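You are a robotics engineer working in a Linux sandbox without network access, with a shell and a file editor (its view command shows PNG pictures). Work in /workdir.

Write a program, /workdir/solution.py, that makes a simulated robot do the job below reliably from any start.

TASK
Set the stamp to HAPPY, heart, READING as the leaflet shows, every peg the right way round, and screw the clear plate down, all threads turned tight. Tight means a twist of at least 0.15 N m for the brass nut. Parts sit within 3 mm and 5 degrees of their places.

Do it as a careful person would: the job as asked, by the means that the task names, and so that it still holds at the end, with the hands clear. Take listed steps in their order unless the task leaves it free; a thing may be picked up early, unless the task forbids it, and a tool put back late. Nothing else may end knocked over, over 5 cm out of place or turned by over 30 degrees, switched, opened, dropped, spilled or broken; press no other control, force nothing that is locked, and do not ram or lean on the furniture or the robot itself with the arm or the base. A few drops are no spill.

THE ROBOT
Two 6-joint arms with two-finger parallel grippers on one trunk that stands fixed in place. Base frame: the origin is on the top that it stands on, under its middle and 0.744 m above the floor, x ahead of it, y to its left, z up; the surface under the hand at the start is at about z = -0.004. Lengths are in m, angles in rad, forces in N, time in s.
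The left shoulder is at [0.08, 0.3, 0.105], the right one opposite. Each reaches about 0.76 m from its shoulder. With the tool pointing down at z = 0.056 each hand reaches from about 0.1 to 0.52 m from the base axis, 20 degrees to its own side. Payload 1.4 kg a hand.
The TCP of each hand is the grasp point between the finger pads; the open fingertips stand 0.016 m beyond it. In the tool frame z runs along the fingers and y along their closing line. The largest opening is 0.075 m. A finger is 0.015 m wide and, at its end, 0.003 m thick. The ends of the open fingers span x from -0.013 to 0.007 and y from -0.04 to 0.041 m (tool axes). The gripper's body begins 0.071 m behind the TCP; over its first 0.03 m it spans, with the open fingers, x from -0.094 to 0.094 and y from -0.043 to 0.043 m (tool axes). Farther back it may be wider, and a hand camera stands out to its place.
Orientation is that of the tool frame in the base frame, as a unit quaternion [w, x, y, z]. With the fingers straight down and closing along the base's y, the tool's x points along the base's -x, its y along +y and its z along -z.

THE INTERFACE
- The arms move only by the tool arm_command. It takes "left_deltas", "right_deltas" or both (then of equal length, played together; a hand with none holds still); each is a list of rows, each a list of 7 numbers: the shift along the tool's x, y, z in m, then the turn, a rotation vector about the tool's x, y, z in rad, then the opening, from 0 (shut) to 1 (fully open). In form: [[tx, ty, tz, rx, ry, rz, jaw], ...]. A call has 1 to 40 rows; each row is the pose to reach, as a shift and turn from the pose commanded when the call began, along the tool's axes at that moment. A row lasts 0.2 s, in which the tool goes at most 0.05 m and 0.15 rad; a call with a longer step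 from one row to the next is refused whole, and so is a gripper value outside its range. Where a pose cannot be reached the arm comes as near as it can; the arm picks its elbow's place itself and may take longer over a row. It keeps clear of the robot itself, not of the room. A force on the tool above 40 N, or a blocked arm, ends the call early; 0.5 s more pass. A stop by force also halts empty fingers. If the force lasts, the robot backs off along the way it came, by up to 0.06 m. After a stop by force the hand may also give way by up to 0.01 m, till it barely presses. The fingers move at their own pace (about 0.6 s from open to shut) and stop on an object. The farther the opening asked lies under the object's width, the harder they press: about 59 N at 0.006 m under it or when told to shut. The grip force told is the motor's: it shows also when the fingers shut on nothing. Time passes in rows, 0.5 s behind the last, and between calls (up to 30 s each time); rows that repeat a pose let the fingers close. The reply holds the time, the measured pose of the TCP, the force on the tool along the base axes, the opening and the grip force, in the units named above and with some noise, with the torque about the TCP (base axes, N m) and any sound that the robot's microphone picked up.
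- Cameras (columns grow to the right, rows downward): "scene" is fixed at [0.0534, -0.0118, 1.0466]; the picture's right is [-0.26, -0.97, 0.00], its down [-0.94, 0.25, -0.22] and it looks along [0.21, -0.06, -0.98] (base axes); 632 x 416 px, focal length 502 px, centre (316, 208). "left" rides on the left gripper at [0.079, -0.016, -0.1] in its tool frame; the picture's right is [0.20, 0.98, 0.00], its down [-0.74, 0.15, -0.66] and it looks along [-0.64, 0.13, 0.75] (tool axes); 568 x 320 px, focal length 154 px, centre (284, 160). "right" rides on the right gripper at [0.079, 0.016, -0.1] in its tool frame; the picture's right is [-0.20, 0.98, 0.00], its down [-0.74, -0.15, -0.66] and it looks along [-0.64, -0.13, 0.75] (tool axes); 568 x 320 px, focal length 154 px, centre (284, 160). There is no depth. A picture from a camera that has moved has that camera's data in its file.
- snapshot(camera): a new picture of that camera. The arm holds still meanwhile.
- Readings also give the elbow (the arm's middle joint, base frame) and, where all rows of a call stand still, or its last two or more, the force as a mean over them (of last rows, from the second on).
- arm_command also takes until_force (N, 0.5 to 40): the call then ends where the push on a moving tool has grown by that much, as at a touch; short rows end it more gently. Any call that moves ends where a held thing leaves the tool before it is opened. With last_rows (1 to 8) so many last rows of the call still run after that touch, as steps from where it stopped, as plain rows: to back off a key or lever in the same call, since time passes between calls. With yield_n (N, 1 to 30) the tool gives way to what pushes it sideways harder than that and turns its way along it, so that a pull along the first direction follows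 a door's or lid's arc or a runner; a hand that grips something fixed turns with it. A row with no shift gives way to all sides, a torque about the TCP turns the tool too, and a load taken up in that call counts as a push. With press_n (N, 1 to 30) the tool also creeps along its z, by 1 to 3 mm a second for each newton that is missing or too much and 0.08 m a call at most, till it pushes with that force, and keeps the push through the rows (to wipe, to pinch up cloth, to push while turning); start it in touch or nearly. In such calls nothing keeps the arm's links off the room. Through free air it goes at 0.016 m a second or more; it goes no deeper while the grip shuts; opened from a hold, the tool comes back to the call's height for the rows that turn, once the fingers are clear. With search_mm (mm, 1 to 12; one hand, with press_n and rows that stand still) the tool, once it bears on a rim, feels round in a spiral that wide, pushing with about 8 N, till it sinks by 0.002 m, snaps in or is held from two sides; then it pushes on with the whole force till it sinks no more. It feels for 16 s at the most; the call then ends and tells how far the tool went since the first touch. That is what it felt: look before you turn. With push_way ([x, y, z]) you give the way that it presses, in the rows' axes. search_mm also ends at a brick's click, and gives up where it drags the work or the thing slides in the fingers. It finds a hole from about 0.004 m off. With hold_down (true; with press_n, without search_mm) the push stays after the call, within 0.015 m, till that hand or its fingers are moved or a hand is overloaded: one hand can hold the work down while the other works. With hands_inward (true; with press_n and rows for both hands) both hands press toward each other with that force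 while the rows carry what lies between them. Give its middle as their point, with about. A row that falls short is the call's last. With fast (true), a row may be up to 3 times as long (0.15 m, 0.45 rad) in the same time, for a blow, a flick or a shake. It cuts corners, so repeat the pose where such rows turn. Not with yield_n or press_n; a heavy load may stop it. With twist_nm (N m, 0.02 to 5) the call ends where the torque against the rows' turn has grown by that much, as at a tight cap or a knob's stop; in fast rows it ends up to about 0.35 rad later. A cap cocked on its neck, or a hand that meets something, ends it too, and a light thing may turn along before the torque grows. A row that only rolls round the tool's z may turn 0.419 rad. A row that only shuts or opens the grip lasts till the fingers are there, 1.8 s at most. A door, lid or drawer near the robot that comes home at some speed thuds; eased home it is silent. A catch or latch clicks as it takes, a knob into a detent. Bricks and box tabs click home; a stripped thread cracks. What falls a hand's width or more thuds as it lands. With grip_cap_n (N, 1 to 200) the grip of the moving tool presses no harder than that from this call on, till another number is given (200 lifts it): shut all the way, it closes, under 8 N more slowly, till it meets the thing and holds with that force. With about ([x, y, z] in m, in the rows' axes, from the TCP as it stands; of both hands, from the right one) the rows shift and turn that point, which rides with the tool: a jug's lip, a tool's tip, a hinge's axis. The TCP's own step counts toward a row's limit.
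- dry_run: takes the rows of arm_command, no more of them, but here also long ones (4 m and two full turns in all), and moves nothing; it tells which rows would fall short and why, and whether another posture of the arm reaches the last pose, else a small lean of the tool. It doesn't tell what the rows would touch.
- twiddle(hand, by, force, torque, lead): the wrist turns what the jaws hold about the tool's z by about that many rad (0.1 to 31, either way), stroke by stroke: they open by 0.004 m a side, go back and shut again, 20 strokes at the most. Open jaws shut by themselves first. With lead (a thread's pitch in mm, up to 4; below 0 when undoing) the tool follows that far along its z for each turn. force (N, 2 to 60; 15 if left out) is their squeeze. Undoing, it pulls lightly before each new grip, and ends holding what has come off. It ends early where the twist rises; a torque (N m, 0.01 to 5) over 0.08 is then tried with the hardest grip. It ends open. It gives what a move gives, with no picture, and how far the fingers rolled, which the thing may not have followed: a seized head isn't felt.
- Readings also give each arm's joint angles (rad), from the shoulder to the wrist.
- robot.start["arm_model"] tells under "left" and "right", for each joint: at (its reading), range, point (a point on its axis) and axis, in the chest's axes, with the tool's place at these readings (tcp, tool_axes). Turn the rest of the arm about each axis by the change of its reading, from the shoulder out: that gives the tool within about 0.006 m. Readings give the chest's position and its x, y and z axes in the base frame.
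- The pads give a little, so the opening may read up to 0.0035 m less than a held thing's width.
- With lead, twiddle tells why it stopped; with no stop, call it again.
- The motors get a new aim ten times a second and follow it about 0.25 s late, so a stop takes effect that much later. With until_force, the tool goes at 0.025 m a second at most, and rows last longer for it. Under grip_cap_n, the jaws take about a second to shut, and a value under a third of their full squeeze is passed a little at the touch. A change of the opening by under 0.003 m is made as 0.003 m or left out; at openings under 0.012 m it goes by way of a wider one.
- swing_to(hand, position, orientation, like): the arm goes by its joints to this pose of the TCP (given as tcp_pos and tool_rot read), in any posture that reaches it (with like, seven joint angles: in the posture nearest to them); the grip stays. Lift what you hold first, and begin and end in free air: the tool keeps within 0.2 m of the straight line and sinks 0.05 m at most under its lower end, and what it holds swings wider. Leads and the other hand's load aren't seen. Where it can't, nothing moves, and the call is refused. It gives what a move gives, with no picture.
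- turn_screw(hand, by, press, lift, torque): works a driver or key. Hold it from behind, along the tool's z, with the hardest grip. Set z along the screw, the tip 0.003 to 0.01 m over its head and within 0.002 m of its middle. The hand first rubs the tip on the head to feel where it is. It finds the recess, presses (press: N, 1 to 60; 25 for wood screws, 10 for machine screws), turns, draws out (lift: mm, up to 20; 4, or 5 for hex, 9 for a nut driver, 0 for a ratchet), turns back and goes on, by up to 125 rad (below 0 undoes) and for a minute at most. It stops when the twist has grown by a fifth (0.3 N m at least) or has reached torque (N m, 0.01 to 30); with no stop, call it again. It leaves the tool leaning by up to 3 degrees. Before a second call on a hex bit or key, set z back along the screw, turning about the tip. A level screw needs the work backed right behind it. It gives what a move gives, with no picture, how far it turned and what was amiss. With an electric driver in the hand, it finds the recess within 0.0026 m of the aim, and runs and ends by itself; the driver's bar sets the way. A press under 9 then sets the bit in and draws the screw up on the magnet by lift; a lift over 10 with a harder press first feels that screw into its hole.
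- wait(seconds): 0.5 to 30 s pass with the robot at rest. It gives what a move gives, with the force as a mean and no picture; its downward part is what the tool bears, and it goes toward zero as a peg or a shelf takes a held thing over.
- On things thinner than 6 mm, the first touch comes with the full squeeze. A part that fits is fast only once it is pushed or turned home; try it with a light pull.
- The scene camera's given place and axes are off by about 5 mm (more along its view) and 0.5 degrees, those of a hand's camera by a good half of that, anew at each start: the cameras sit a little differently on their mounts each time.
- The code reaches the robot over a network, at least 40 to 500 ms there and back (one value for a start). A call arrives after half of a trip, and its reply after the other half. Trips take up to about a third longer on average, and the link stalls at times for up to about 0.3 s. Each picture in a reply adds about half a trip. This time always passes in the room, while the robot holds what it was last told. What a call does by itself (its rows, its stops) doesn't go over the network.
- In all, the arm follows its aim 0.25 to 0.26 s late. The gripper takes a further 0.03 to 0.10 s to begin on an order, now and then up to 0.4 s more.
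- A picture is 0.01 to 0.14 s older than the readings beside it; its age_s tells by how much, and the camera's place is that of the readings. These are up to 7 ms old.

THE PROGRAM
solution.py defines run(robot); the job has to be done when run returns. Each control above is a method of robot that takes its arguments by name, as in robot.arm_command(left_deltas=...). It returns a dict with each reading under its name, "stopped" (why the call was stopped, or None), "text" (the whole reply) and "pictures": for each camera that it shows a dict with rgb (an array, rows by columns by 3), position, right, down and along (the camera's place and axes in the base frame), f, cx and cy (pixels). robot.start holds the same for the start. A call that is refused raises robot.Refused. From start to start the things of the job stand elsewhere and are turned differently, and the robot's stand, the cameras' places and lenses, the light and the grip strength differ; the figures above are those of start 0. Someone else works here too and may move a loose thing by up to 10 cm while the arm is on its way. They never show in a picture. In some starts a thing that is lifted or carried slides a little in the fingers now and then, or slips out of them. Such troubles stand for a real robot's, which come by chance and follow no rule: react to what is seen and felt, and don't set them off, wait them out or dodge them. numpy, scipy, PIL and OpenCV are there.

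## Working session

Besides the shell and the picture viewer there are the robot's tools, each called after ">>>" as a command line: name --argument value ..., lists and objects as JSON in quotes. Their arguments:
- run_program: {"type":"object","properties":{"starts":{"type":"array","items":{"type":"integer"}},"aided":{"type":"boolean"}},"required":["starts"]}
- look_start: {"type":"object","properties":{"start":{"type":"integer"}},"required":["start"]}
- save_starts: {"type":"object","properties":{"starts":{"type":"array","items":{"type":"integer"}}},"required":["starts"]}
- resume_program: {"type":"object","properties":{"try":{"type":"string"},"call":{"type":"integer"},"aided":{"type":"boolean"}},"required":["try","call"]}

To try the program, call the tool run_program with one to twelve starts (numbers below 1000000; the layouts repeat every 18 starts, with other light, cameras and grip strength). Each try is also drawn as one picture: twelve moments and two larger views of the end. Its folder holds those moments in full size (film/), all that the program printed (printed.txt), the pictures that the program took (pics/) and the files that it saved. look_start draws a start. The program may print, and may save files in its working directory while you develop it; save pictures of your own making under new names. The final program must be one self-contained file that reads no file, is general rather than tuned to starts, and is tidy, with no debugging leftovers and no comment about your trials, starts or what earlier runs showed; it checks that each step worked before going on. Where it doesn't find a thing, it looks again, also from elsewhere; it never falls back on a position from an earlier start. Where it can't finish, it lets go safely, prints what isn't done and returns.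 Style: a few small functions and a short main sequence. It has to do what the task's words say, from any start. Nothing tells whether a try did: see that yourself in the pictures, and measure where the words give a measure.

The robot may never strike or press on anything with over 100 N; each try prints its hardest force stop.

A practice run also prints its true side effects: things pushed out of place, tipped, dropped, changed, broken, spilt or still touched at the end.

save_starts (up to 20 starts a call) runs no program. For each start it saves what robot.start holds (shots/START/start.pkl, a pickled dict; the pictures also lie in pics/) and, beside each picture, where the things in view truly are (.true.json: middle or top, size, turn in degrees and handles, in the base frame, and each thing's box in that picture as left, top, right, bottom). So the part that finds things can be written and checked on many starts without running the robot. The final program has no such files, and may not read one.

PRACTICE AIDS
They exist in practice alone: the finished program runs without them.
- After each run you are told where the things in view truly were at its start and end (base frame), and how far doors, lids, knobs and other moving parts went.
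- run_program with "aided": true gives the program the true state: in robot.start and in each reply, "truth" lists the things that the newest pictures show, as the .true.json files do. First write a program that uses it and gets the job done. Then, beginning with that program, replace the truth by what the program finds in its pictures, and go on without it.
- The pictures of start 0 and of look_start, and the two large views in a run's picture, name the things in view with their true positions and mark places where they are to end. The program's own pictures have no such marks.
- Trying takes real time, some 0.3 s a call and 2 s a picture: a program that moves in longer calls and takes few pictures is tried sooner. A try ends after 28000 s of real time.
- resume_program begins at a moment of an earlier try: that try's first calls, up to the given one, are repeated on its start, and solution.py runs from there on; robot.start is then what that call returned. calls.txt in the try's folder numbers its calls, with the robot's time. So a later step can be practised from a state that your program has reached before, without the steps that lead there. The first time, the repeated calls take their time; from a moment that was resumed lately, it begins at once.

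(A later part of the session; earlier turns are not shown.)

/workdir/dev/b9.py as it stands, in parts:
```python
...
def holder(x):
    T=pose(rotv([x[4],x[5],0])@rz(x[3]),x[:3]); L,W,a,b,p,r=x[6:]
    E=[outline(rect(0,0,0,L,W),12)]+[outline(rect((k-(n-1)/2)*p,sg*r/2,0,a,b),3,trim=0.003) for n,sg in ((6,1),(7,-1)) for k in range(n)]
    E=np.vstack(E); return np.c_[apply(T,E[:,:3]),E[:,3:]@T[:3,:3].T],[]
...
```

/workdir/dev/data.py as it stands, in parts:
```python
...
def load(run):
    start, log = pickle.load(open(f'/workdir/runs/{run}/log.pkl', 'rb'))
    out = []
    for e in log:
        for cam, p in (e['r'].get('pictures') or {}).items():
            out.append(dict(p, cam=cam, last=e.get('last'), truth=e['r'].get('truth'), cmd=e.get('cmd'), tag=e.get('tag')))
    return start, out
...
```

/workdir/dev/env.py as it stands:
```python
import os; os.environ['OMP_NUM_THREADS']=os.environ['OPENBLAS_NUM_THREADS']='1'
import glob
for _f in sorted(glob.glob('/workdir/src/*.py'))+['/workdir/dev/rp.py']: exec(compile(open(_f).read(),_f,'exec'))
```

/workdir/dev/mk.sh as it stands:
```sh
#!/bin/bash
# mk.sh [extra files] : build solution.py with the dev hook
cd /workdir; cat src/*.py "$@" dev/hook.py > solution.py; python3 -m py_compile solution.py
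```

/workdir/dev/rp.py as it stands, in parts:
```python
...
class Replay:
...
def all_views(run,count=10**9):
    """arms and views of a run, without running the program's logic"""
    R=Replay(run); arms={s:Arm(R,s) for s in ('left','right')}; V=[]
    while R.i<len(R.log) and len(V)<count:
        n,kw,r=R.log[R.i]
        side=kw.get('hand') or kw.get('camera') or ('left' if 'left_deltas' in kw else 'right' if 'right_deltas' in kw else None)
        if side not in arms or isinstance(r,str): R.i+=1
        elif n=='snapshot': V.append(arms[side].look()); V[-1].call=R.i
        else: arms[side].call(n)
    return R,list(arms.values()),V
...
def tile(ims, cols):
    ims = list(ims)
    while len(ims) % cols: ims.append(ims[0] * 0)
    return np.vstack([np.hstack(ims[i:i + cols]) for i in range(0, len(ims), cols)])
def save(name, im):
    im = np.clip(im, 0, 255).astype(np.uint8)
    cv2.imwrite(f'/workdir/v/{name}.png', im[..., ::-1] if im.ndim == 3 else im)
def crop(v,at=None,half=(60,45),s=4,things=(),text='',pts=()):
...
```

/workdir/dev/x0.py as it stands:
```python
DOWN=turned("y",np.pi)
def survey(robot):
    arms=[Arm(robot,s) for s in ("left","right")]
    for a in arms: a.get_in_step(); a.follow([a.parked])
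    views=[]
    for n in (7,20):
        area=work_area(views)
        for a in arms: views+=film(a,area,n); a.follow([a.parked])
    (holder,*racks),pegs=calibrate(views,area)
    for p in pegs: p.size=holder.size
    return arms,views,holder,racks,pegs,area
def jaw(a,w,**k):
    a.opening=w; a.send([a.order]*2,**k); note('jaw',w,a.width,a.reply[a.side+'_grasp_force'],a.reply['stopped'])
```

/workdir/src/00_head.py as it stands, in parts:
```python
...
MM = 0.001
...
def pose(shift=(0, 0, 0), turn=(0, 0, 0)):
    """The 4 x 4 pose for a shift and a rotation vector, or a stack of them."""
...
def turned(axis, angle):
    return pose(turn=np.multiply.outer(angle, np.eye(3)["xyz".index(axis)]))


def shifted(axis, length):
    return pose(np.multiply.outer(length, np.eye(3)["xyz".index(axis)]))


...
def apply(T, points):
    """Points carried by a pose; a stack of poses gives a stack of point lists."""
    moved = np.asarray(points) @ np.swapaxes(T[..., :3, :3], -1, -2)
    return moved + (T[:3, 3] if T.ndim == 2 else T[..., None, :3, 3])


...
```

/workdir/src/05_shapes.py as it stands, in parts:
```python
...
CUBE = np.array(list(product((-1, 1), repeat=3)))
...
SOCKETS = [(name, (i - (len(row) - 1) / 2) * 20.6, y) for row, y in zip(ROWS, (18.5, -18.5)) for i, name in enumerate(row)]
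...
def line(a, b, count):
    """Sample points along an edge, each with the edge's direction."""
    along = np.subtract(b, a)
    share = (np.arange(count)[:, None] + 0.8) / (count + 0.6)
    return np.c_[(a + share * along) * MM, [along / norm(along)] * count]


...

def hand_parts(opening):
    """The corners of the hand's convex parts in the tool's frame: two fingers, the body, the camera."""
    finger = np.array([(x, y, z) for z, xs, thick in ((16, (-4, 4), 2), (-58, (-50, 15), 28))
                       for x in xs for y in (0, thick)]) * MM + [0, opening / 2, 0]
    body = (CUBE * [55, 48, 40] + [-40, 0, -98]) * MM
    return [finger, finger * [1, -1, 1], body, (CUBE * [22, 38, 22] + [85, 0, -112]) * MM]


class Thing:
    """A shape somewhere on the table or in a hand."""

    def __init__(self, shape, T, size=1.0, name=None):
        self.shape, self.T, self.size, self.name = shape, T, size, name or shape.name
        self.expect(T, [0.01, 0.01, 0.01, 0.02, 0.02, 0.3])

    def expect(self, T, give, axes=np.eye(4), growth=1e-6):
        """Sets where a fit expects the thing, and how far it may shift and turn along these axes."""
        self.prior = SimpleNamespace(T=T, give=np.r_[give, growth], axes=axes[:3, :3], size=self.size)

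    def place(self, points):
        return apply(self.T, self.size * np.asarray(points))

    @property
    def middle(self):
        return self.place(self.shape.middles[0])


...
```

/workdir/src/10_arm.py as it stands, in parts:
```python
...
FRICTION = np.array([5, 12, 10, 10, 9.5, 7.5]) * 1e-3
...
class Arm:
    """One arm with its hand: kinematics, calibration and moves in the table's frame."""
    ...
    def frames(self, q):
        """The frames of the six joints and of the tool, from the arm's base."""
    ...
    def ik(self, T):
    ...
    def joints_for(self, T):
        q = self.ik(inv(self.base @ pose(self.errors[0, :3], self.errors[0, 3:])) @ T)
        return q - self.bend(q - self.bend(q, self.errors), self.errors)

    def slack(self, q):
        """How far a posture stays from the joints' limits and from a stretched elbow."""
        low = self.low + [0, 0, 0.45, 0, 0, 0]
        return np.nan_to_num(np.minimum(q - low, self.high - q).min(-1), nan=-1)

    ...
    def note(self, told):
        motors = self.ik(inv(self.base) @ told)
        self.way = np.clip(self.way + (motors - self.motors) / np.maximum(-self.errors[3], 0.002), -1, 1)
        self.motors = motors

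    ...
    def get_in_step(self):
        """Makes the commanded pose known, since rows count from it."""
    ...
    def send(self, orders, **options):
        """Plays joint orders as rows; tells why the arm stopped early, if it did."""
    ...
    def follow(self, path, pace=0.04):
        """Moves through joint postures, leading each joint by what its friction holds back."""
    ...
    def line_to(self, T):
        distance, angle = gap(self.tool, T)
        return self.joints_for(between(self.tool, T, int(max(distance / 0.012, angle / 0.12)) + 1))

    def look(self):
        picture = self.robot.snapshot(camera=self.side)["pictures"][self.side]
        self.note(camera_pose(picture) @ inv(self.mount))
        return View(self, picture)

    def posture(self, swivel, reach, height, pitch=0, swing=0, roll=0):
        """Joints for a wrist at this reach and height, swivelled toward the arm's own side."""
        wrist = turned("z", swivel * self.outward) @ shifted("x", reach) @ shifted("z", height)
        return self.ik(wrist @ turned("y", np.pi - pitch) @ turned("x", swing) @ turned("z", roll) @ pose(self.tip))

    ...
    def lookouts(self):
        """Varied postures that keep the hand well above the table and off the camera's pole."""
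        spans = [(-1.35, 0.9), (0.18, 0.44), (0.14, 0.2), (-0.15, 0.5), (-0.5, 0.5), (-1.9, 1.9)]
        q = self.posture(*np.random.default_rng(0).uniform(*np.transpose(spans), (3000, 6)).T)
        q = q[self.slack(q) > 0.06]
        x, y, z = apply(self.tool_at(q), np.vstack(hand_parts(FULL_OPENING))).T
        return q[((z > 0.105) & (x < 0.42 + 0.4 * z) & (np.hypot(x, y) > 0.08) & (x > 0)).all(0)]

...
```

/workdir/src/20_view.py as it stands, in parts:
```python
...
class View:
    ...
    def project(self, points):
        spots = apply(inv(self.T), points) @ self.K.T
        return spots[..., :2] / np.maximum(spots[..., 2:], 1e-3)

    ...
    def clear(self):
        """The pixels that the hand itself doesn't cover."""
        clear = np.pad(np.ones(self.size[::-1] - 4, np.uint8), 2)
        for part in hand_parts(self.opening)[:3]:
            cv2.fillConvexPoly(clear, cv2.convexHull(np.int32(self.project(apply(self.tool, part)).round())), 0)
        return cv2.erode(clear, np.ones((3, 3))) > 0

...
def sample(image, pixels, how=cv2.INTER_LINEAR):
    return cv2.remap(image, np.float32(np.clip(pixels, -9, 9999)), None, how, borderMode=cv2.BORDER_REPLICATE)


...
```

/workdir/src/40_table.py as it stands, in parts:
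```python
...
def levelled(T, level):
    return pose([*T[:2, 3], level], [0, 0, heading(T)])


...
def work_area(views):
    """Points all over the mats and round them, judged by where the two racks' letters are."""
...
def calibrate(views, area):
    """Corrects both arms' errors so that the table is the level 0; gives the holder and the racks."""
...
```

```bash
cd /workdir && cat > dev/x1.py <<'EOF'
def go(a,T,n=2,pace=.012):
    a.follow(a.line_to(T),pace)
    for _ in range(n):
        e=a.joints_for(T)-a.q; a.droop=a.droop+e*(abs(e)>4e-4); a.follow([a.joints_for(T)],pace)
    note('go',((a.tool-T)[:3,3]*1e3).round(1),a.reply[a.side+'_force'])
def up(a,T,h): return a.joints_for(shifted('z',h)@T)
def run(robot):
    (L,R),views,holder,racks,pegs,area=survey(robot); k=holder.size
    L.follow([L.posture(-.6,.36,.17,.1,0,.5)])
    KEEP['steps']=S=[]
    for d in [.03]+[.0015]*8+[-.003]*6+[-.0015]*10+[.003]*6+[.0015]*8+[0,0]:
        L.send([L.order+d]*2); S.append((L.order.copy(),L.motors.copy(),L.reply['left_joint angles']))
    jaw(L,.02); note('handpics')
    for yaw in (0,np.radians(50),-np.pi/2,np.radians(-140)):
        L.follow([L.joints_for(pose([.28,.14,.12],[0,0,yaw])@DOWN)])
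        for sw,re,h,pi,ro,sg in ((-.8,.2,.2,1.25,0,0),(-1.2,.2,.16,1.5,0,0),(-.5,.3,.14,1.1,0,.9)):
            R.follow([R.posture(sw,re,h,pi,sg*-1,ro)]); R.look()
        R.follow([R.posture(-.3,.2,.2,1.2)])
    R.follow([R.parked])
    for name,si,off in (('A',1,0),('D',9,.0015),('G',12,.003),('B',11,0)):
        p=[p for p in pegs if p.name==name][0]; goal=holder.T@pose(np.array([*SOCKETS[si][1:],22])*MM*k)
        G=max((turned('z',y)@DOWN@shifted('z',.002) for y in (0,np.pi)),key=lambda G:min(L.slack(up(L,T@G,.05)) for T in (p.T,goal)))
        T=levelled(p.T,p.T[2,3])@G; note(name,L.slack(up(L,T,.07)),L.slack(up(L,goal@G,.07)))
        if min(L.slack(up(L,T,.07)),L.slack(up(L,goal@G,.07)))<0: continue
        L.opening=.032; L.follow([up(L,T,.07)]); go(L,shifted('z',.026)@T); L.look(); go(L,T); L.look()
        jaw(L,0,grip_cap_n=25); L.look()
        L.follow(L.line_to(shifted('z',.07)@T),.012); L.look()
        T=goal@shifted('y',off)@G; L.follow([L.q-[0,.1,0,0,0,0],up(L,T,.07)-[0,.1,0,0,0,0],up(L,T,.07)])
        go(L,shifted('z',.024)@T,3); L.look()
        for h in (.016,.008,0): go(L,shifted('z',h)@T,0,.004)
        L.look(); jaw(L,.028); L.look(); L.follow(L.line_to(shifted('z',.07)@T),.012); v=L.look()
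        note([(t['name'],t['centre'],t['yaw'],t['tilt']) for t in TAP.log[-1][2].get('truth',[]) if 'holder' in t['name'] or ' %s '%name.lower() in t['name']])
    L.follow([L.parked])
EOF
dev/mk.sh dev/x0.py dev/x1.py
```

```text
(no output)
```

>>> run_program --starts '[12]' --aided true

```text
start 12: the program ran to its end; ended at 374 s after 255 calls; force stops 0; side effects: none; picture: runs/007_start12/film.png
truly, at the start (base frame, m): stamp holder middle [0.292, 0.098, 0.026], turned -6.0 degrees; letter a peg middle [0.46, 0.318, 0.021], turned -110.0 degrees; letter a peg middle [0.448, 0.283, 0.021], turned -110.0 degrees; letter d peg middle [0.422, 0.332, 0.021], turned -110.0 degrees; letter e peg middle [0.409, 0.297, 0.021], turned -110.0 degrees; letter g peg middle [0.396, 0.262, 0.021], turned -110.0 degrees; letter h peg middle [0.325, 0.367, 0.021], turned 2.0 degrees; letter i peg middle [0.313, 0.29, 0.021], turned -130.0 degrees; letter n peg middle [0.396, -0.104, 0.021], turned -161.0 degrees; letter p peg middle [0.315, -0.23, 0.021], turned -116.0 degrees; letter p peg middle [0.297, -0.112, 0.021], turned -101.0 degrees; letter r peg middle [0.29, -0.149, 0.021], turned -101.0 degrees; letter y peg middle [0.25, -0.141, 0.021], turned -101.0 degrees; heart peg middle [0.182, -0.141, 0.021], turned -151.0 degrees; press plate middle [0.464, 0.46, 0.013], turned 161.0 degrees; brass nut middle [0.331, -0.338, 0.002], turned 4.0 degrees
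truly, at the end (base frame, m): stamp holder middle [0.292, 0.098, 0.026], turned -6.0 degrees; letter a peg middle [0.266, 0.118, 0.017], turned -6.0 degrees; letter a peg middle [0.448, 0.283, 0.021], turned -110.0 degrees; letter d peg middle [0.31, 0.082, 0.024], turned 17.0 degrees; letter e peg middle [0.409, 0.297, 0.021], turned -110.0 degrees; letter g peg middle [0.397, 0.262, 0.021], turned -110.0 degrees; letter h peg middle [0.325, 0.367, 0.021], turned 2.0 degrees; letter i peg middle [0.313, 0.29, 0.021], turned -130.0 degrees; letter n peg middle [0.396, -0.104, 0.021], turned -161.0 degrees; letter p peg middle [0.315, -0.23, 0.021], turned -116.0 degrees; letter p peg middle [0.297, -0.112, 0.021], turned -101.0 degrees; letter r peg middle [0.29, -0.149, 0.021], turned -101.0 degrees; letter y peg middle [0.25, -0.141, 0.021], turned -101.0 degrees; heart peg middle [0.182, -0.141, 0.021], turned -151.0 degrees; press plate middle [0.464, 0.46, 0.013], turned 161.0 degrees; tea towel middle [0.199, -0.518, 0.013], its own corners [[0.076, -0.532, -0.003], [0.173, -0.505, -0.003], [0.261, -0.596, -0.003], [0.197, -0.411, -0.004]], 24% lying open
Traceback (most recent call last):
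  File "solution.py", line 932, in run
    try: _run(TAP)
         ~~~~^^^^^
  File "solution.py", line 893, in run
    p=[p for p in pegs if p.name==name][0]; goal=holder.T@pose(np.array([*SOCKETS[si][1:],22])*MM*k)
      ~~~~~~~~~~~~~~~~~~~~~~~~~~~~~~~~~^^^
IndexError: list index out of range
```

```bash
cd /workdir && cat runs/007*/notes.txt; cd dev; python3 -c "
from env import *
R=Replay('007*'); S=R.keep['steps']
for i,(o,m,j) in enumerate(S): print(round((o-S[0][0])[0]*1e3,1),((m-S[0][0])*1e3).round(1))
"
```

```text
[164 240s] jaw 0.02 0.0205 0.0 None
[164 240s] handpics
[198 300s] A 0.18452312266737447 0.2975981953643778
[202 306s] go [-1.1  0.8  3.3] [-3.5, 1.1, -1.2]
[206 310s] go [-1.7  0.6 -0.4] [-1.2, 1.0, -0.3]
[208 312s] jaw 0 0.0158 22.6 None
[217 326s] go [-1.1  2.2  0.3] [-1.4, 0.2, -0.2]
[219 328s] go [-0.7  0.7  0.3] [0.6, -0.4, 1.3]
[220 329s] go [-0.4  1.2  0.5] [0.3, 0.9, 1.2]
[221 330s] go [-0.5  1.2  1.7] [0.1, 0.1, 3.6]
[223 332s] jaw 0.028 0.0278 0.1 None
[226 335s] [('stamp holder', [0.292, 0.098, 0.026], -6.0, 0), ('letter a peg', [0.266, 0.118, 0.017], -6.0, 0), ('letter a peg', [0.448, 0.283, 0.021], -110.0, 0)]
[226 335s] D 0.1632135516464337 0.26027909300142293
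[231 344s] go [-2.2  1.3 -0.3] [-3.7, -0.7, -1.6]
[235 348s] go [ 0.3 -1.6  2.6] [-1.8, 0.6, -0.5]
[237 350s] jaw 0 0.0157 22.6 None
[246 364s] go [-2.1  0.6  0. ] [0.9, -1.6, -0.5]
[248 366s] go [-0.5 -0.6  5.7] [0.2, -0.1, 5.5]
[249 368s] go [-0.6 -0.5 13. ] [1.9, -2.1, 11.0]
[250 369s] go [-0.8 -0.4 20.4] [2.0, -1.6, 15.0]
[252 371s] jaw 0.028 0.0277 0.0 None
[255 374s] [('stamp holder', [0.292, 0.098, 0.026], -6.0, 0), ('letter d peg', [0.31, 0.082, 0.024], 17.0, 85)]
[255 374s] cpu 15
0.0 [ -5.  -12.4  -9.7 -10.4 -10.1  -6.5]
1.5 [-1.6 -2.4 -9.6 -4.5 -9.6 -5.8]
3.0 [-1.6 -2.4 -9.6 -4.5 -9.6 -5.8]
4.5 [ 2.  -4.  -2.7 -5.7 -7.4 -2.2]
6.0 [ 3.1 -0.5 -3.5 -0.5 -5.2  1.7]
7.5 [ 4.8 -0.6 -2.7 -1.2 -3.2  0.6]
9.0 [ 4.5  0.7 -3.1 -0.2 -3.2  0.3]
10.5 [ 5.3 -0.4  0.5 -0.7 -1.1  1.1]
12.0 [7.1 0.2 3.2 2.1 1.  2.9]
9.0 [7.3 3.1 1.5 8.9 1.1 3.2]
6.0 [ 5.9  2.6  2.1  6.8 -0.9  1.8]
3.0 [ 3.9  1.1  2.8  5.6 -2.9 -0.2]
-0.0 [ 2.5  0.9  3.4  3.1 -1.   1.1]
-3.0 [ 3.1  0.8  1.7  2.9 -1.   0.6]
-6.0 [-0.2  3.  -9.7  4.2 -3.2  0.1]
-7.5 [-1.4 -0.3 -6.1 -2.2 -3.4 -1.2]
-9.0 [-4.8  0.5 -7.9 -1.2 -3.4 -1.8]
-10.5 [ -5.5   3.2 -20.7   2.8  -3.6  -2.6]
-12.0 [ -5.6   1.2 -18.4  -1.4  -3.7  -5.4]
-13.5 [ -5.8   1.4 -18.7  -1.3  -3.7  -5.7]
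-15.0 [ -9.5   0.2 -18.4  -8.4  -8.   -6.6]
-16.5 [ -9.5   0.2 -18.4  -8.4  -8.   -6.6]
-18.0 [ -9.9   1.1 -26.1  -7.5  -8.2  -7. ]
-19.5 [-15.   -1.6 -26.6 -12.3 -10.8 -13.8]
-21.0 [-15.9  -0.8 -28.8 -10.9 -12.8 -14.6]
-18.0 [-15.6  -1.  -28.5 -11.  -12.8 -14.3]
-15.0 [-14.4  -2.1 -26.2 -12.2 -12.8 -15.9]
-12.0 [-11.6  -2.8 -23.4 -10.3 -10.5 -13.1]
-9.0 [-12.   -2.5 -19.7 -10.2 -12.4 -13.4]
-6.0 [ -9.2  -2.4 -13.8  -8.4  -8.1 -13.5]
-3.0 [ -5.8  -2.  -13.1  -5.4  -7.8  -5.6]
-1.5 [ -5.9  -1.5 -12.6  -2.5  -7.7  -7.4]
0.0 [ -6.8  -0.8 -11.9  -1.8  -9.7  -8.2]
1.5 [ -6.5  -1.2 -12.    0.6  -9.6  -7.9]
3.0 [-0.9 -3.3 -8.  -1.3 -3.5 -5.2]
4.5 [ 0.  -2.2 -8.4  0.1 -3.4 -4.2]
6.0 [ 1.9  1.7 -8.8  8.5 -1.2 -5. ]
7.5 [ 3.3  1.8 -9.4  9.  -1.1 -3.7]
9.0 [ 3.7  3.5 -6.3 14.2 -0.9 -0.4]
9.0 [ 4.6  4.5 -7.1 16.1  1.1  0.5]
9.0 [ 4.6  4.5 -7.1 16.1  1.1  0.5]
```

```bash
cd /workdir/dev; cat > t3.py <<'EOF'
from env import *
R,arms,V=all_views('007*'); W=V[:54]; area=work_area(W)
(holder,*racks),pegs=calibrate(W,area); print([p.name for p in pegs])
for v in V: v.place()
for a in arms: a.robot=None
pickle.dump((arms,V,pegs,holder,racks,area),open(f'/tmp/c12.pkl','wb'))
save('a',tile([crop(v,apply(v.tool,[0,0,.02]),(55,45),4) for v in V[66:]],4))
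L=arms[0]
save('b',tile([crop(v,[.28,.14,.16],(110,80),2.2) for v in V[54:66]],3))
EOF
python3 t3.py
```

```text
['heart', 'P', 'P', 'N', 'Y', 'O', 'R', 'U', 'I', 'B', 'S', 'A', 'K', 'N', 'A', 'E', 'D', 'A']
```

View /workdir/v/a.png

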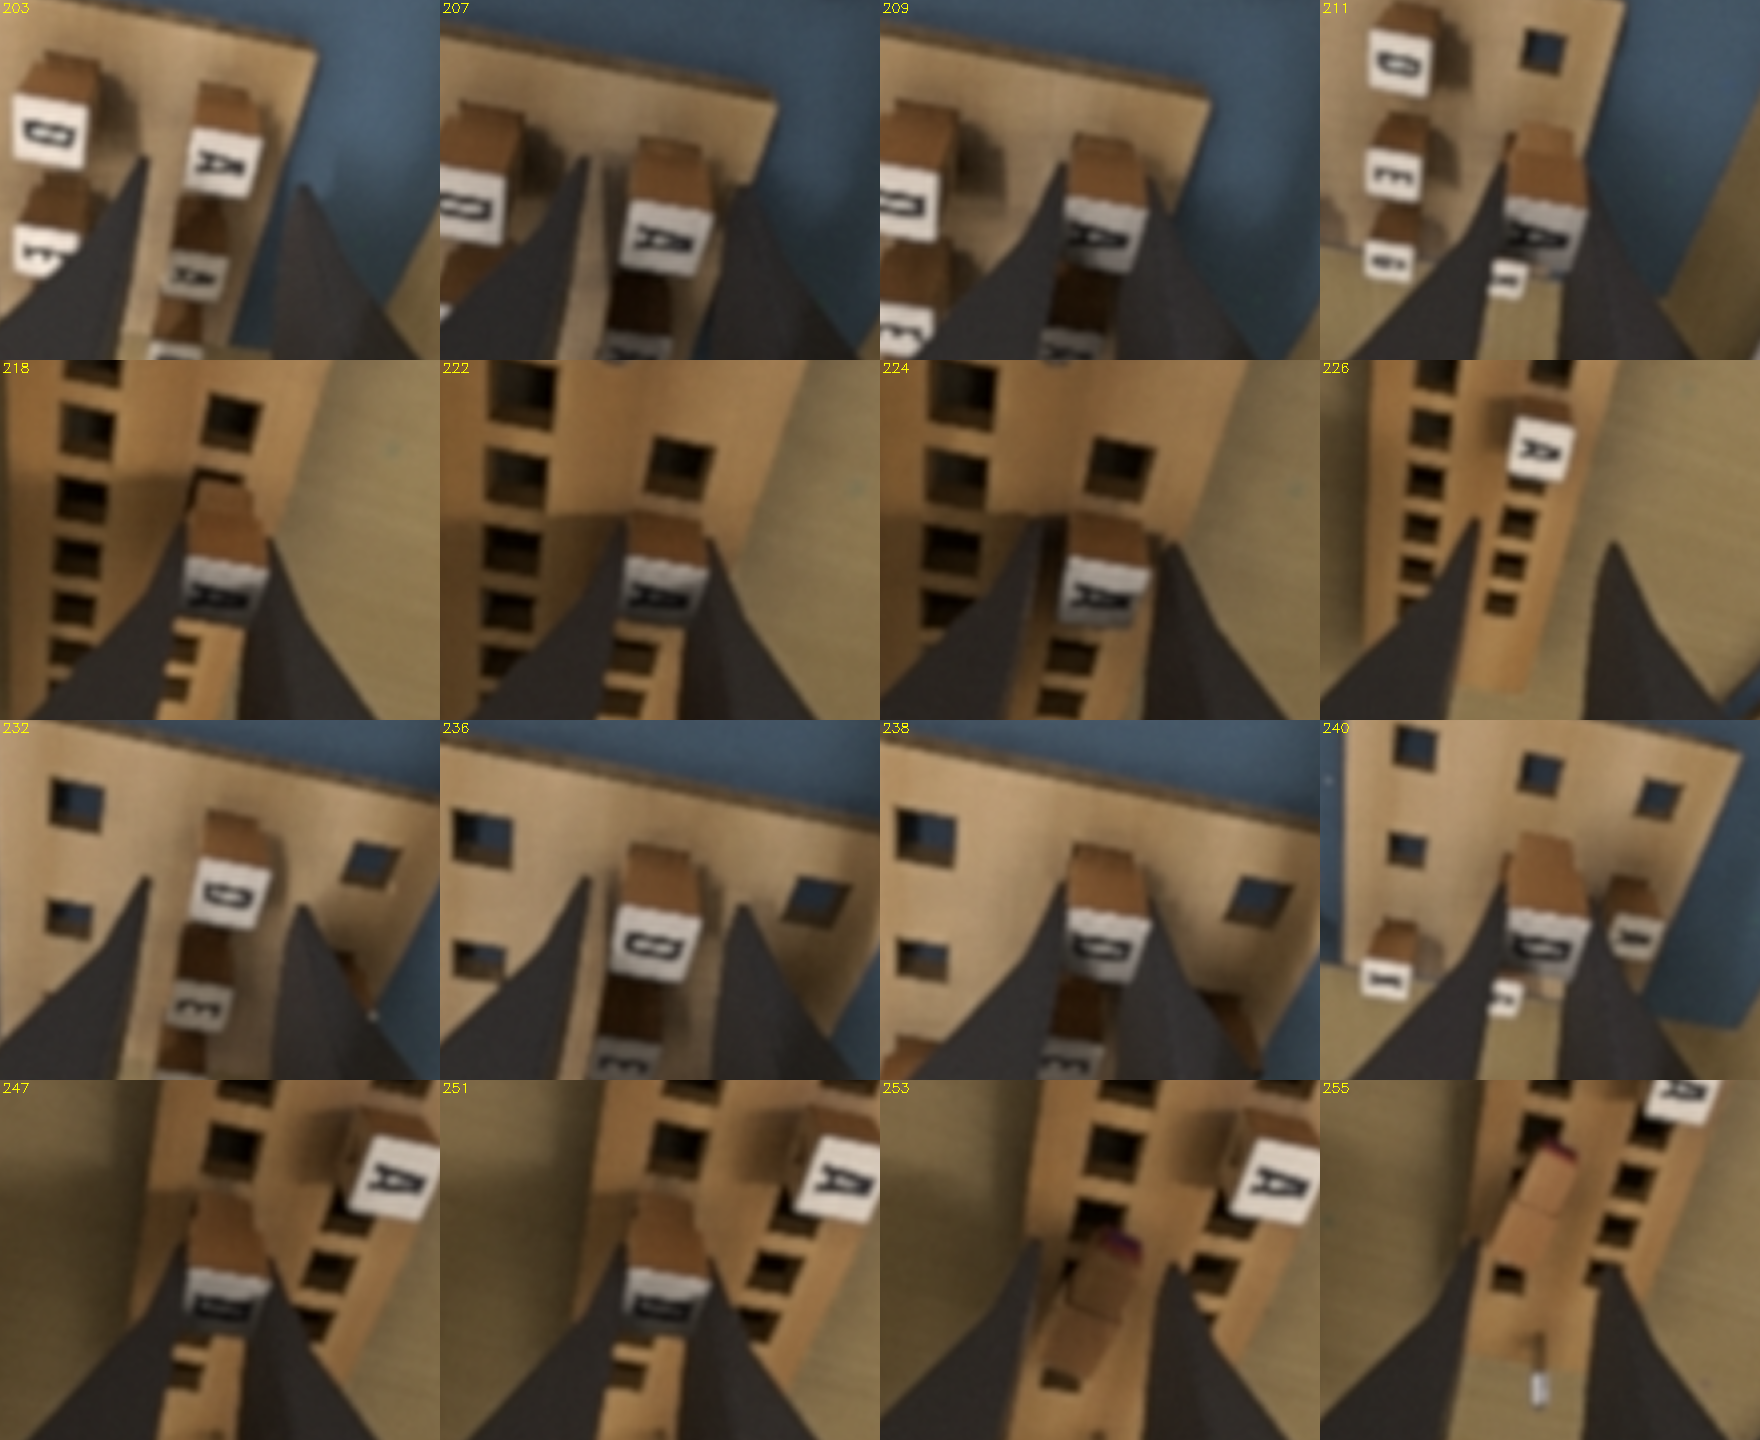

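View /workdir/v/b.png

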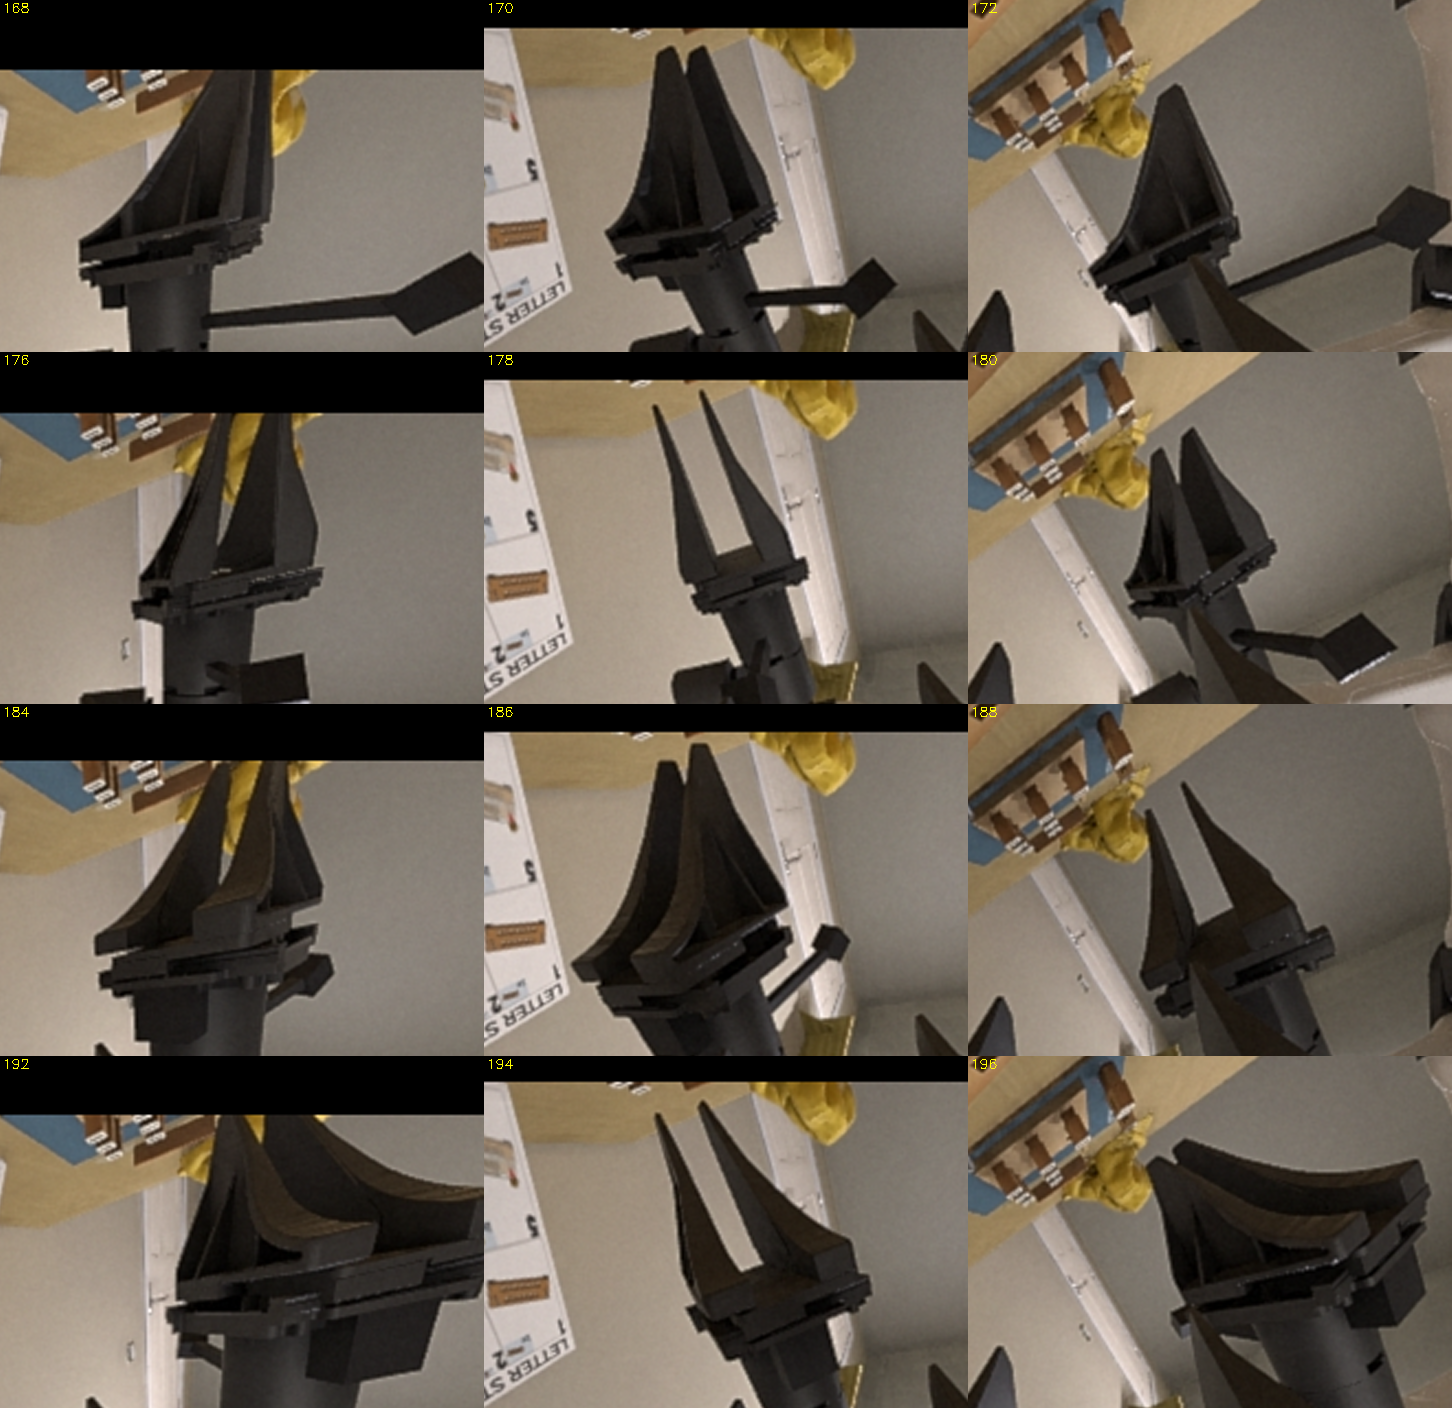

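```bash
cd /workdir/dev; cat > t3.py <<'EOF'
from env import *
arms,V,pegs,holder,racks,area=pickle.load(open('/tmp/c12.pkl','rb')); L=arms[0]; R=Replay('007*'); L.robot=R
tools={}
for i,(n,kw,r) in enumerate(R.log):
    if 'left_deltas' in kw: R.i=i; L.call(n)
    tools[i+1]=L.tool
ims=[]
for call,ax,off in ((172,0,-.012),(170,0,-.012),(186,0,-.012),(178,1,.0)):
    v=[v for v in V if v.call==call][0]; s=3.6
    a,z=np.meshgrid(np.arange(-115,135,1/s),np.arange(-170,30,1/s)); P=np.zeros(a.shape+(3,)); P[...,ax]=a*MM; P[...,1-ax]=off; P[...,2]=z*MM
    im=sample(v.rgb,v.project(apply(tools[call],P)),cv2.INTER_CUBIC); im=np.uint8(255*(im/255)**.55)
    for g in range(-160,131,20):
        c=(255,0,0) if g==0 else (0,255,255)
        x=int((g+115)*s); cv2.line(im,(x,0),(x,999),c); cv2.putText(im,str(g),(x+2,12),0,.45,c)
        y=int((g+170)*s); cv2.line(im,(0,y),(999,y),c); cv2.putText(im,str(g),(2,y-2),0,.45,c)
    ims.append(im)
save('a',tile(ims,2))
EOF
python3 t3.py
```

```text
(no output)
```

View /workdir/v/a.png

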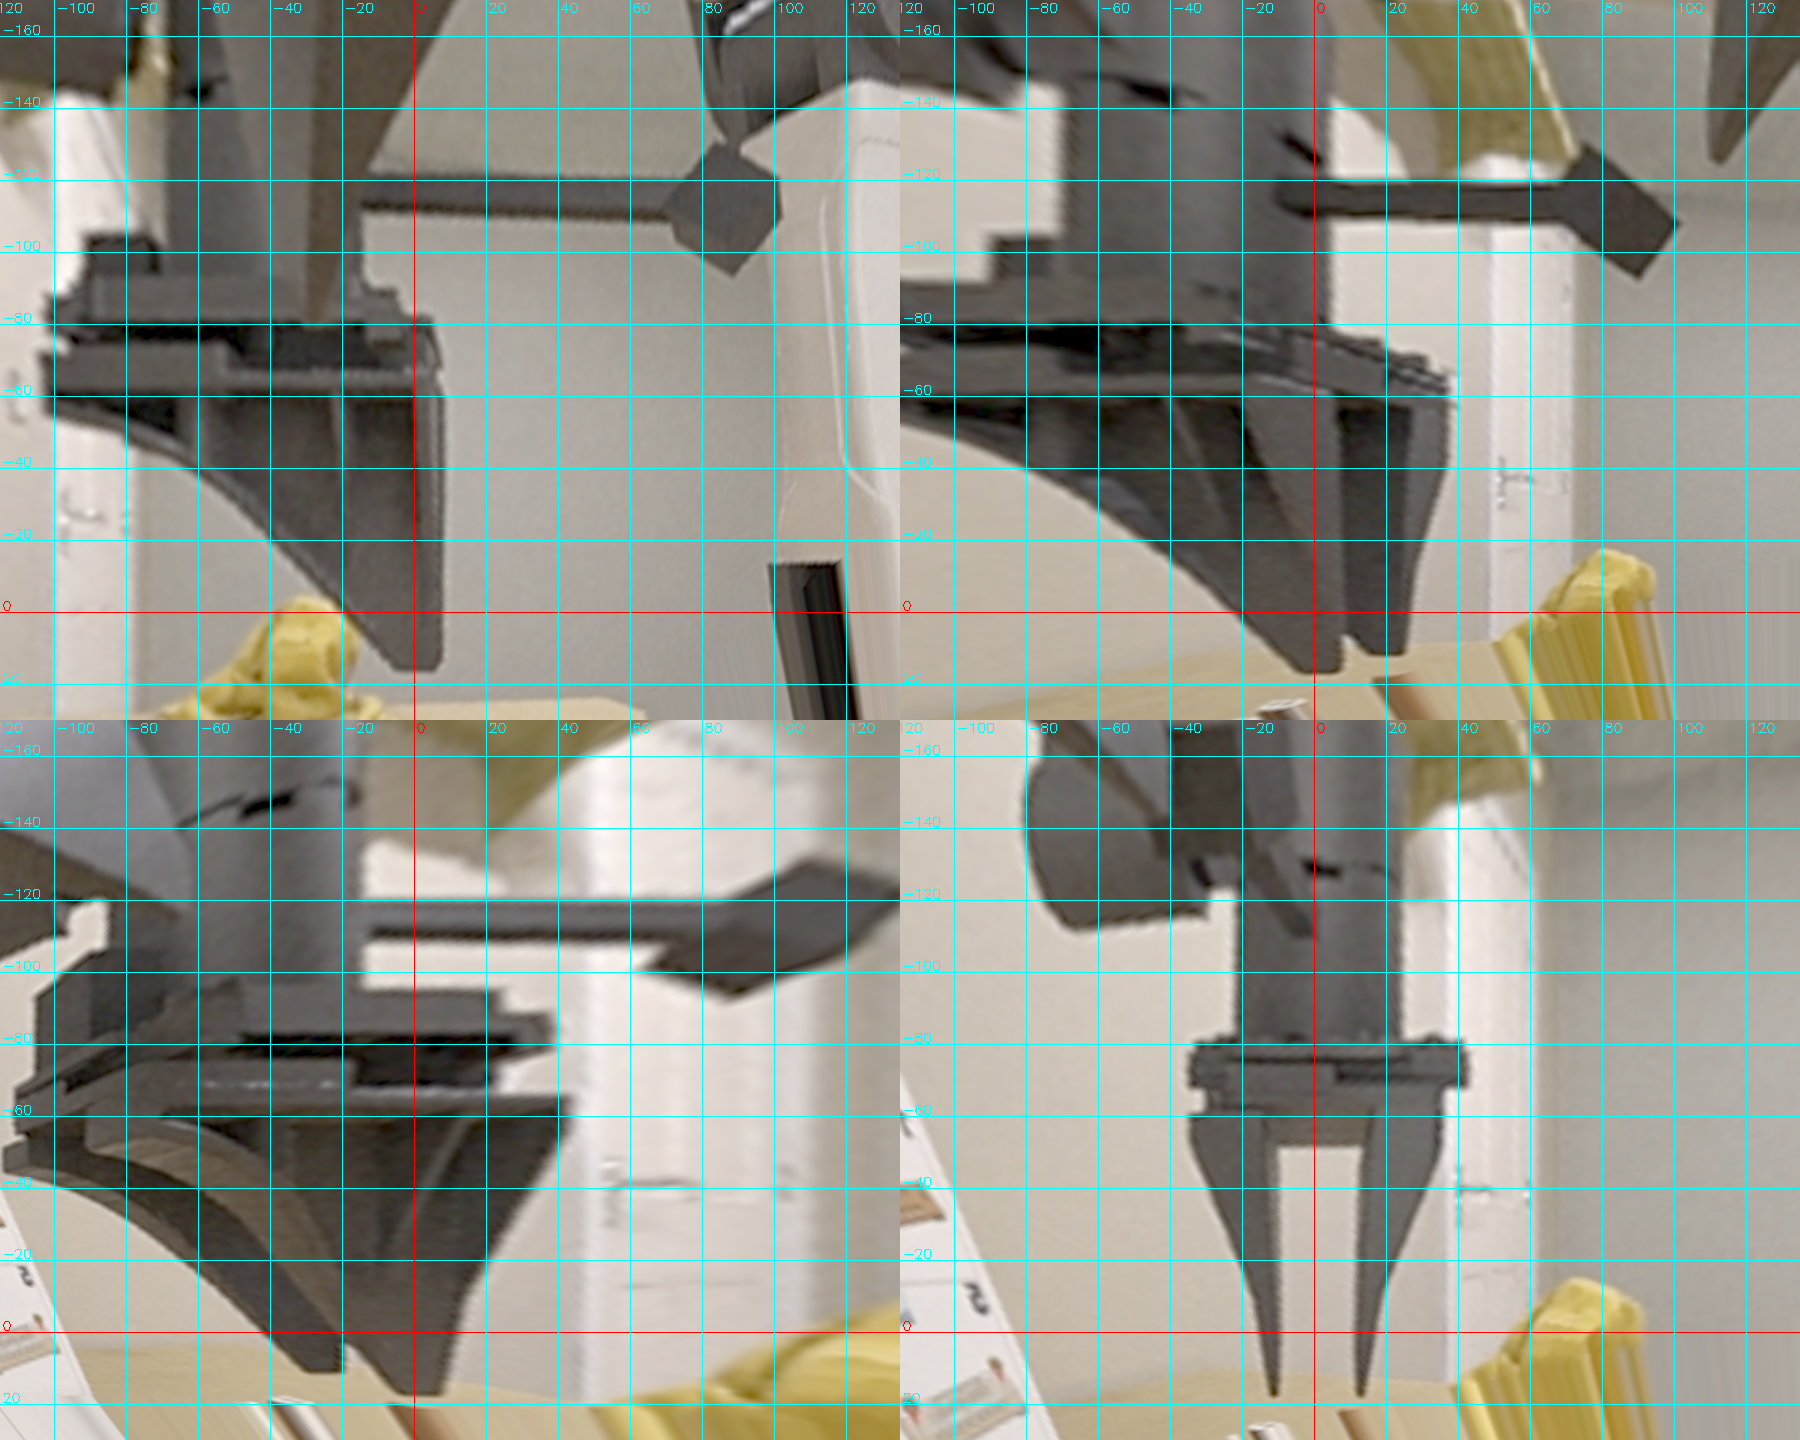

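```bash
cd /workdir && python3 - <<'EOF'
s=open('src/05_shapes.py').read()
a=s.index("def hand_parts"); b=s.index("class Thing")
s=s[:a]+'''# A finger's sections along the tool's z: how far back it reaches along x, and how thick it is.
FINGER = np.array([(16.5, -6, 2.5), (0, -20, 5.5), (-15, -35, 9), (-40, -63, 18), (-53, -97, 24), (-70, -97, 25)])


def hand_parts(opening):
    """The corners of the hand's convex parts in the tool's frame, the camera last."""
    sections = np.array([[(x, y, z) for x in (back, 7.3) for y in (0, thick)] for z, back, thick in FINGER]) * MM
    pieces = np.hstack([sections[1:], sections[:-1]]) + [0, opening / 2, 0]
    blocks = [([53, 44, 16], [-44, 0, -76]), ([30, 30, 35], [-44, 0, -125]), ([17, 32, 19], [85, 0, -112])]
    return [*pieces, *(pieces * [1, -1, 1])] + [(CUBE * half + middle) * MM for half, middle in blocks]


'''+s[b:]
open('src/05_shapes.py','w').write(s)
EOF
sed -i 's/hand_parts(self.opening)\[:3\]/hand_parts(self.opening)[:-1]/' src/20_view.py
cat > dev/x1.py <<'EOF'
def run(robot):
    L=Arm(robot,'left'); L.get_in_step(); rng=np.random.default_rng(0)
    q0=L.posture(-.3,.36,.17,0,0,.5); T0=L.frames(q0)[-1]
    def rec(tag):
        T=L.frames(L.motors)[-1]; C=L.frames(L.order)[-1]
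        note(tag,((C-T0)[:3,3]*1e3).round(1),((T-T0)[:3,3]*1e3).round(1),((L.motors-L.order)*1e3).round().astype(int))
    def at(*d): return L.ik(pose(np.array(d)*MM)@T0)
    L.follow([q0]); L.send([q0]); rec('A')
    for i in range(3): L.send([q0]); rec('A')
    for i in range(1,13): L.send([at(0,i*.7,0)]); rec('By')
    for i in range(1,13): L.send([at(i*.7,8.4,0)]); rec('Bx')
    for i in range(5): L.send([at(0,0,z) for z in (10,20,20,16,12,8,4,0,0)]); rec('C')
    for i in range(6):
        L.send([q0+rng.normal(0,.02,6)]); L.send([q0+FRICTION*a*(-1)**j for j,a in enumerate(np.linspace(2.5,.5,9)) for _ in (0,1)]+[q0]); rec('D')
    for i in range(6):
        L.send([q0+rng.normal(0,.02,6)]); L.send([q0+1e-3*(-1)**j for j in range(19)]+[q0]); rec('E')
EOF
dev/mk.sh dev/x0.py dev/x1.py
```

```text
(no output)
```

>>> run_program --starts '[2]' --aided true

```text
start 2: the program ran to its end; ended at 37 s after 37 calls; force stops 0; side effects: none; picture: runs/008_start2/film.png
truly, at the start (base frame, m): stamp holder middle [0.368, -0.048, 0.022], turned -174.0 degrees; letter a peg middle [0.321, 0.24, 0.017], turned -77.0 degrees; letter a peg middle [0.329, 0.203, 0.017], turned -77.0 degrees; letter d peg middle [0.28, 0.231, 0.017], turned -77.0 degrees; letter e peg middle [0.289, 0.194, 0.017], turned -77.0 degrees; letter g peg middle [0.306, 0.089, 0.012], turned 167.0 degrees; letter h peg middle [0.181, 0.215, 0.017], turned 49.0 degrees; letter i peg middle [0.161, 0.135, 0.012], turned 170.0 degrees; letter n peg middle [0.4, -0.186, 0.012], turned -173.0 degrees; letter p peg middle [0.503, -0.336, 0.017], turned -44.0 degrees; letter p peg middle [0.356, -0.194, 0.012], turned -16.0 degrees; letter r peg middle [0.385, -0.283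, 0.017], turned -79.0 degrees; letter y peg middle [0.306, -0.335, 0.017], turned 63.0 degrees; heart peg middle [0.351, -0.328, 0.017], turned -79.0 degrees; press plate middle [0.234, 0.31, 0.023], turned -172.0 degrees; brass nut middle [0.495, -0.395, 0.004], turned -164.0 degrees
truly, at the end (base frame, m): stamp holder middle [0.368, -0.048, 0.022], turned -174.0 degrees; letter a peg middle [0.321, 0.24, 0.017], turned -77.0 degrees; letter a peg middle [0.329, 0.203, 0.017], turned -77.0 degrees; letter d peg middle [0.28, 0.231, 0.017], turned -77.0 degrees; letter e peg middle [0.289, 0.194, 0.017], turned -77.0 degrees; letter g peg middle [0.306, 0.089, 0.012], turned 167.0 degrees; letter h peg middle [0.181, 0.215, 0.017], turned 49.0 degrees; letter i peg middle [0.161, 0.135, 0.012], turned 170.0 degrees; letter n peg middle [0.4, -0.186, 0.012], turned -173.0 degrees; letter p peg middle [0.503, -0.336, 0.017], turned -44.0 degrees; letter p peg middle [0.356, -0.194, 0.012], turned -16.0 degrees; letter r peg middle [0.385, -0.283, 0.017], turned -79.0 degrees; letter y peg middle [0.306, -0.335, 0.017], turned 63.0 degrees; heart peg middle [0.351, -0.328, 0.017], turned -79.0 degrees; press plate middle [0.234, 0.31, 0.023], turned -172.0 degrees; brass nut middle [0.495, -0.395, 0.004], turned -164.0 degrees
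another exception occurred:

Traceback (most recent call last):
  File "solution.py", line 919, in run
    try: _run(TAP)
         ~~~~^^^^^
  File "solution.py", line 890, in run
    L.send([q0+rng.normal(0,.02,6)]); L.send([q0+FRICTION*a*(-1)**j for j,a in enumerate(np.linspace(2.5,.5,9)) for _ in (0,1)]+[q0]); rec('D')
                                      ~~~~~~^^^^^^^^^^^^^^^^^^^^^^^^^^^^^^^^^^^^^^^^^^^^^^^^^^^^^^^^^^^^^^^^^^^^^^^^^^^^^^^^^^^^^^^^^
  File "solution.py", line 289, in send
    stopped = self.call("arm_command", **{self.side + "_deltas": rows.tolist()}, **options)["stopped"]
              ~~~~~~~~~^^^^^^^^^^^^^^^^^^^^^^^^^^^^^^^^^^^^^^^^^^^^^^^^^^^^^^^^^^^^^^^^^^^^
  File "solution.py", line 267, in call
    raise Trouble(f"the {self.side} arm refused a move: {refusal}")
<run_path>.Trouble: the left arm refused a move: row 3 steps farther than a row can; nothing moved
```

```bash
cd /workdir && cut -d']' -f2- runs/008*/notes.txt | tr -s ' '
```

```text
 A [0. 0. 0.] [ 0.3 -0.8 -0.5] [-3 4 -2 1 -2 0]
 A [0. 0. 0.] [ 0.4 -0.8 -0.5] [-3 4 -3 1 -2 0]
 A [0. 0. 0.] [ 0.4 -0.8 -0.5] [-3 4 -3 1 -2 0]
 A [0. 0. 0.] [ 0.4 -0.8 -0.5] [-3 4 -3 1 -2 0]
 By [0. 0.7 0. ] [ 0.5 -0.5 -0.5] [-4 5 -4 1 -2 -3]
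 By [0. 1.4 0. ] [ 0.5 -0.3 -0.5] [-5 6 -5 1 -2 -4]
 By [0. 2.1 0. ] [ 0.6 0.5 -0.6] [-6 6 -5 1 -4 -6]
 By [0. 2.8 0. ] [ 0.2 1. -1.1] [ -6 7 -4 1 -4 -10]
 By [0. 3.5 0. ] [ 0.2 1.5 -1. ] [ -7 7 -4 1 -4 -10]
 By [0. 4.2 0. ] [ 0.2 2.2 -1.3] [ -7 7 -3 0 -4 -10]
 By [0. 4.9 0. ] [ 0.4 2.7 -1.3] [ -7 8 -4 0 -4 -11]
 By [0. 5.6 0. ] [ 0.6 3.6 -1.2] [ -6 8 -5 1 -4 -10]
 By [0. 6.3 0. ] [ 0.3 4.4 -1.5] [-6 9 -5 2 -3 -9]
 By [0. 7. 0.] [ 0.3 6.4 -2.1] [-3 10 -3 1 -5 -8]
 By [0. 7.7 0. ] [ 0.3 6.5 -2.2] [ -5 10 -3 1 -5 -10]
 By [0. 8.4 0. ] [ 0.6 7.1 -2.1] [ -5 12 -6 1 -5 -10]
 Bx [0.7 8.4 0. ] [ 0.6 7.1 -2.1] [ -5 9 -2 1 -5 -10]
 Bx [1.4 8.4 0. ] [ 0.7 7.6 -2. ] [ -4 6 2 0 -5 -10]
 Bx [2.1 8.4 0. ] [ 0.8 7.7 -2.1] [-4 6 2 1 -3 -9]
 Bx [2.8 8.4 0. ] [ 0.9 7.7 -2.1] [ -5 1 8 -2 -5 -10]
 Bx [3.5 8.4 0. ] [ 0.9 7.7 -2.1] [ -5 1 9 0 -3 -10]
 Bx [4.2 8.4 0. ] [ 0.8 7.5 -2. ] [-6 -2 13 -1 -3 -9]
 Bx [4.9 8.4 0. ] [ 1.7 7.5 -1.3] [-6 -5 14 -3 -3 -9]
 Bx [5.6 8.4 0. ] [ 2.5 7.2 -0.4] [-6 -9 14 -3 -2 -9]
 Bx [6.3 8.4 0. ] [ 2.5 7.2 -0.4] [ -7 -11 18 -4 -2 -10]
 Bx [7. 8.4 0. ] [5. 6.5 1.2] [ -8 -10 8 -3 -3 -11]
 Bx [7.7 8.4 0. ] [5. 6.5 1.3] [ -8 -14 14 -6 -3 -13]
 Bx [8.4 8.4 0. ] [6.4 7.5 1.2] [ -6 -13 12 -6 -5 -11]
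 C [ 0. -0. 0.] [-0.6 1.2 -0.2] [ 1 7 -7 11 -3 4]
 C [ 0. -0. 0.] [0.3 0.8 1.2] [ 1 7 -13 14 -3 4]
 C [ 0. -0. 0.] [-0.2 0.8 -0.6] [ 0 7 -6 8 -3 4]
 C [ 0. -0. 0.] [-0.3 0.8 -0. ] [ 0 9 -10 13 -3 4]
 C [ 0. -0. 0.] [-0.3 0.8 0.2] [ 0 9 -11 13 -3 4]
 cpu 0
```

```bash
cd /workdir && echo 'def run(robot): survey(robot)' > dev/x1.py; sed -i 's/    (holder,\*racks),pegs=calibrate(views,area)/    return\n&/' dev/x0.py; sed -i 's/(0.18, 0.44), (0.14, 0.2), (-0.15, 0.5), (-0.5, 0.5)/(0.18, 0.47), (0.13, 0.2), (-0.15, 0.6), (-0.6, 0.6)/; s/(3000, 6)/(5000, 6)/; s/(z > 0.105)/(z > 0.1)/' src/10_arm.py; dev/mk.sh dev/x0.py dev/x1.py; rm -rf runs/00[245]_* ; df -h /workdir | tail -1
```

```text
/dev/vda        252G  2.0G   80G   3% /
```

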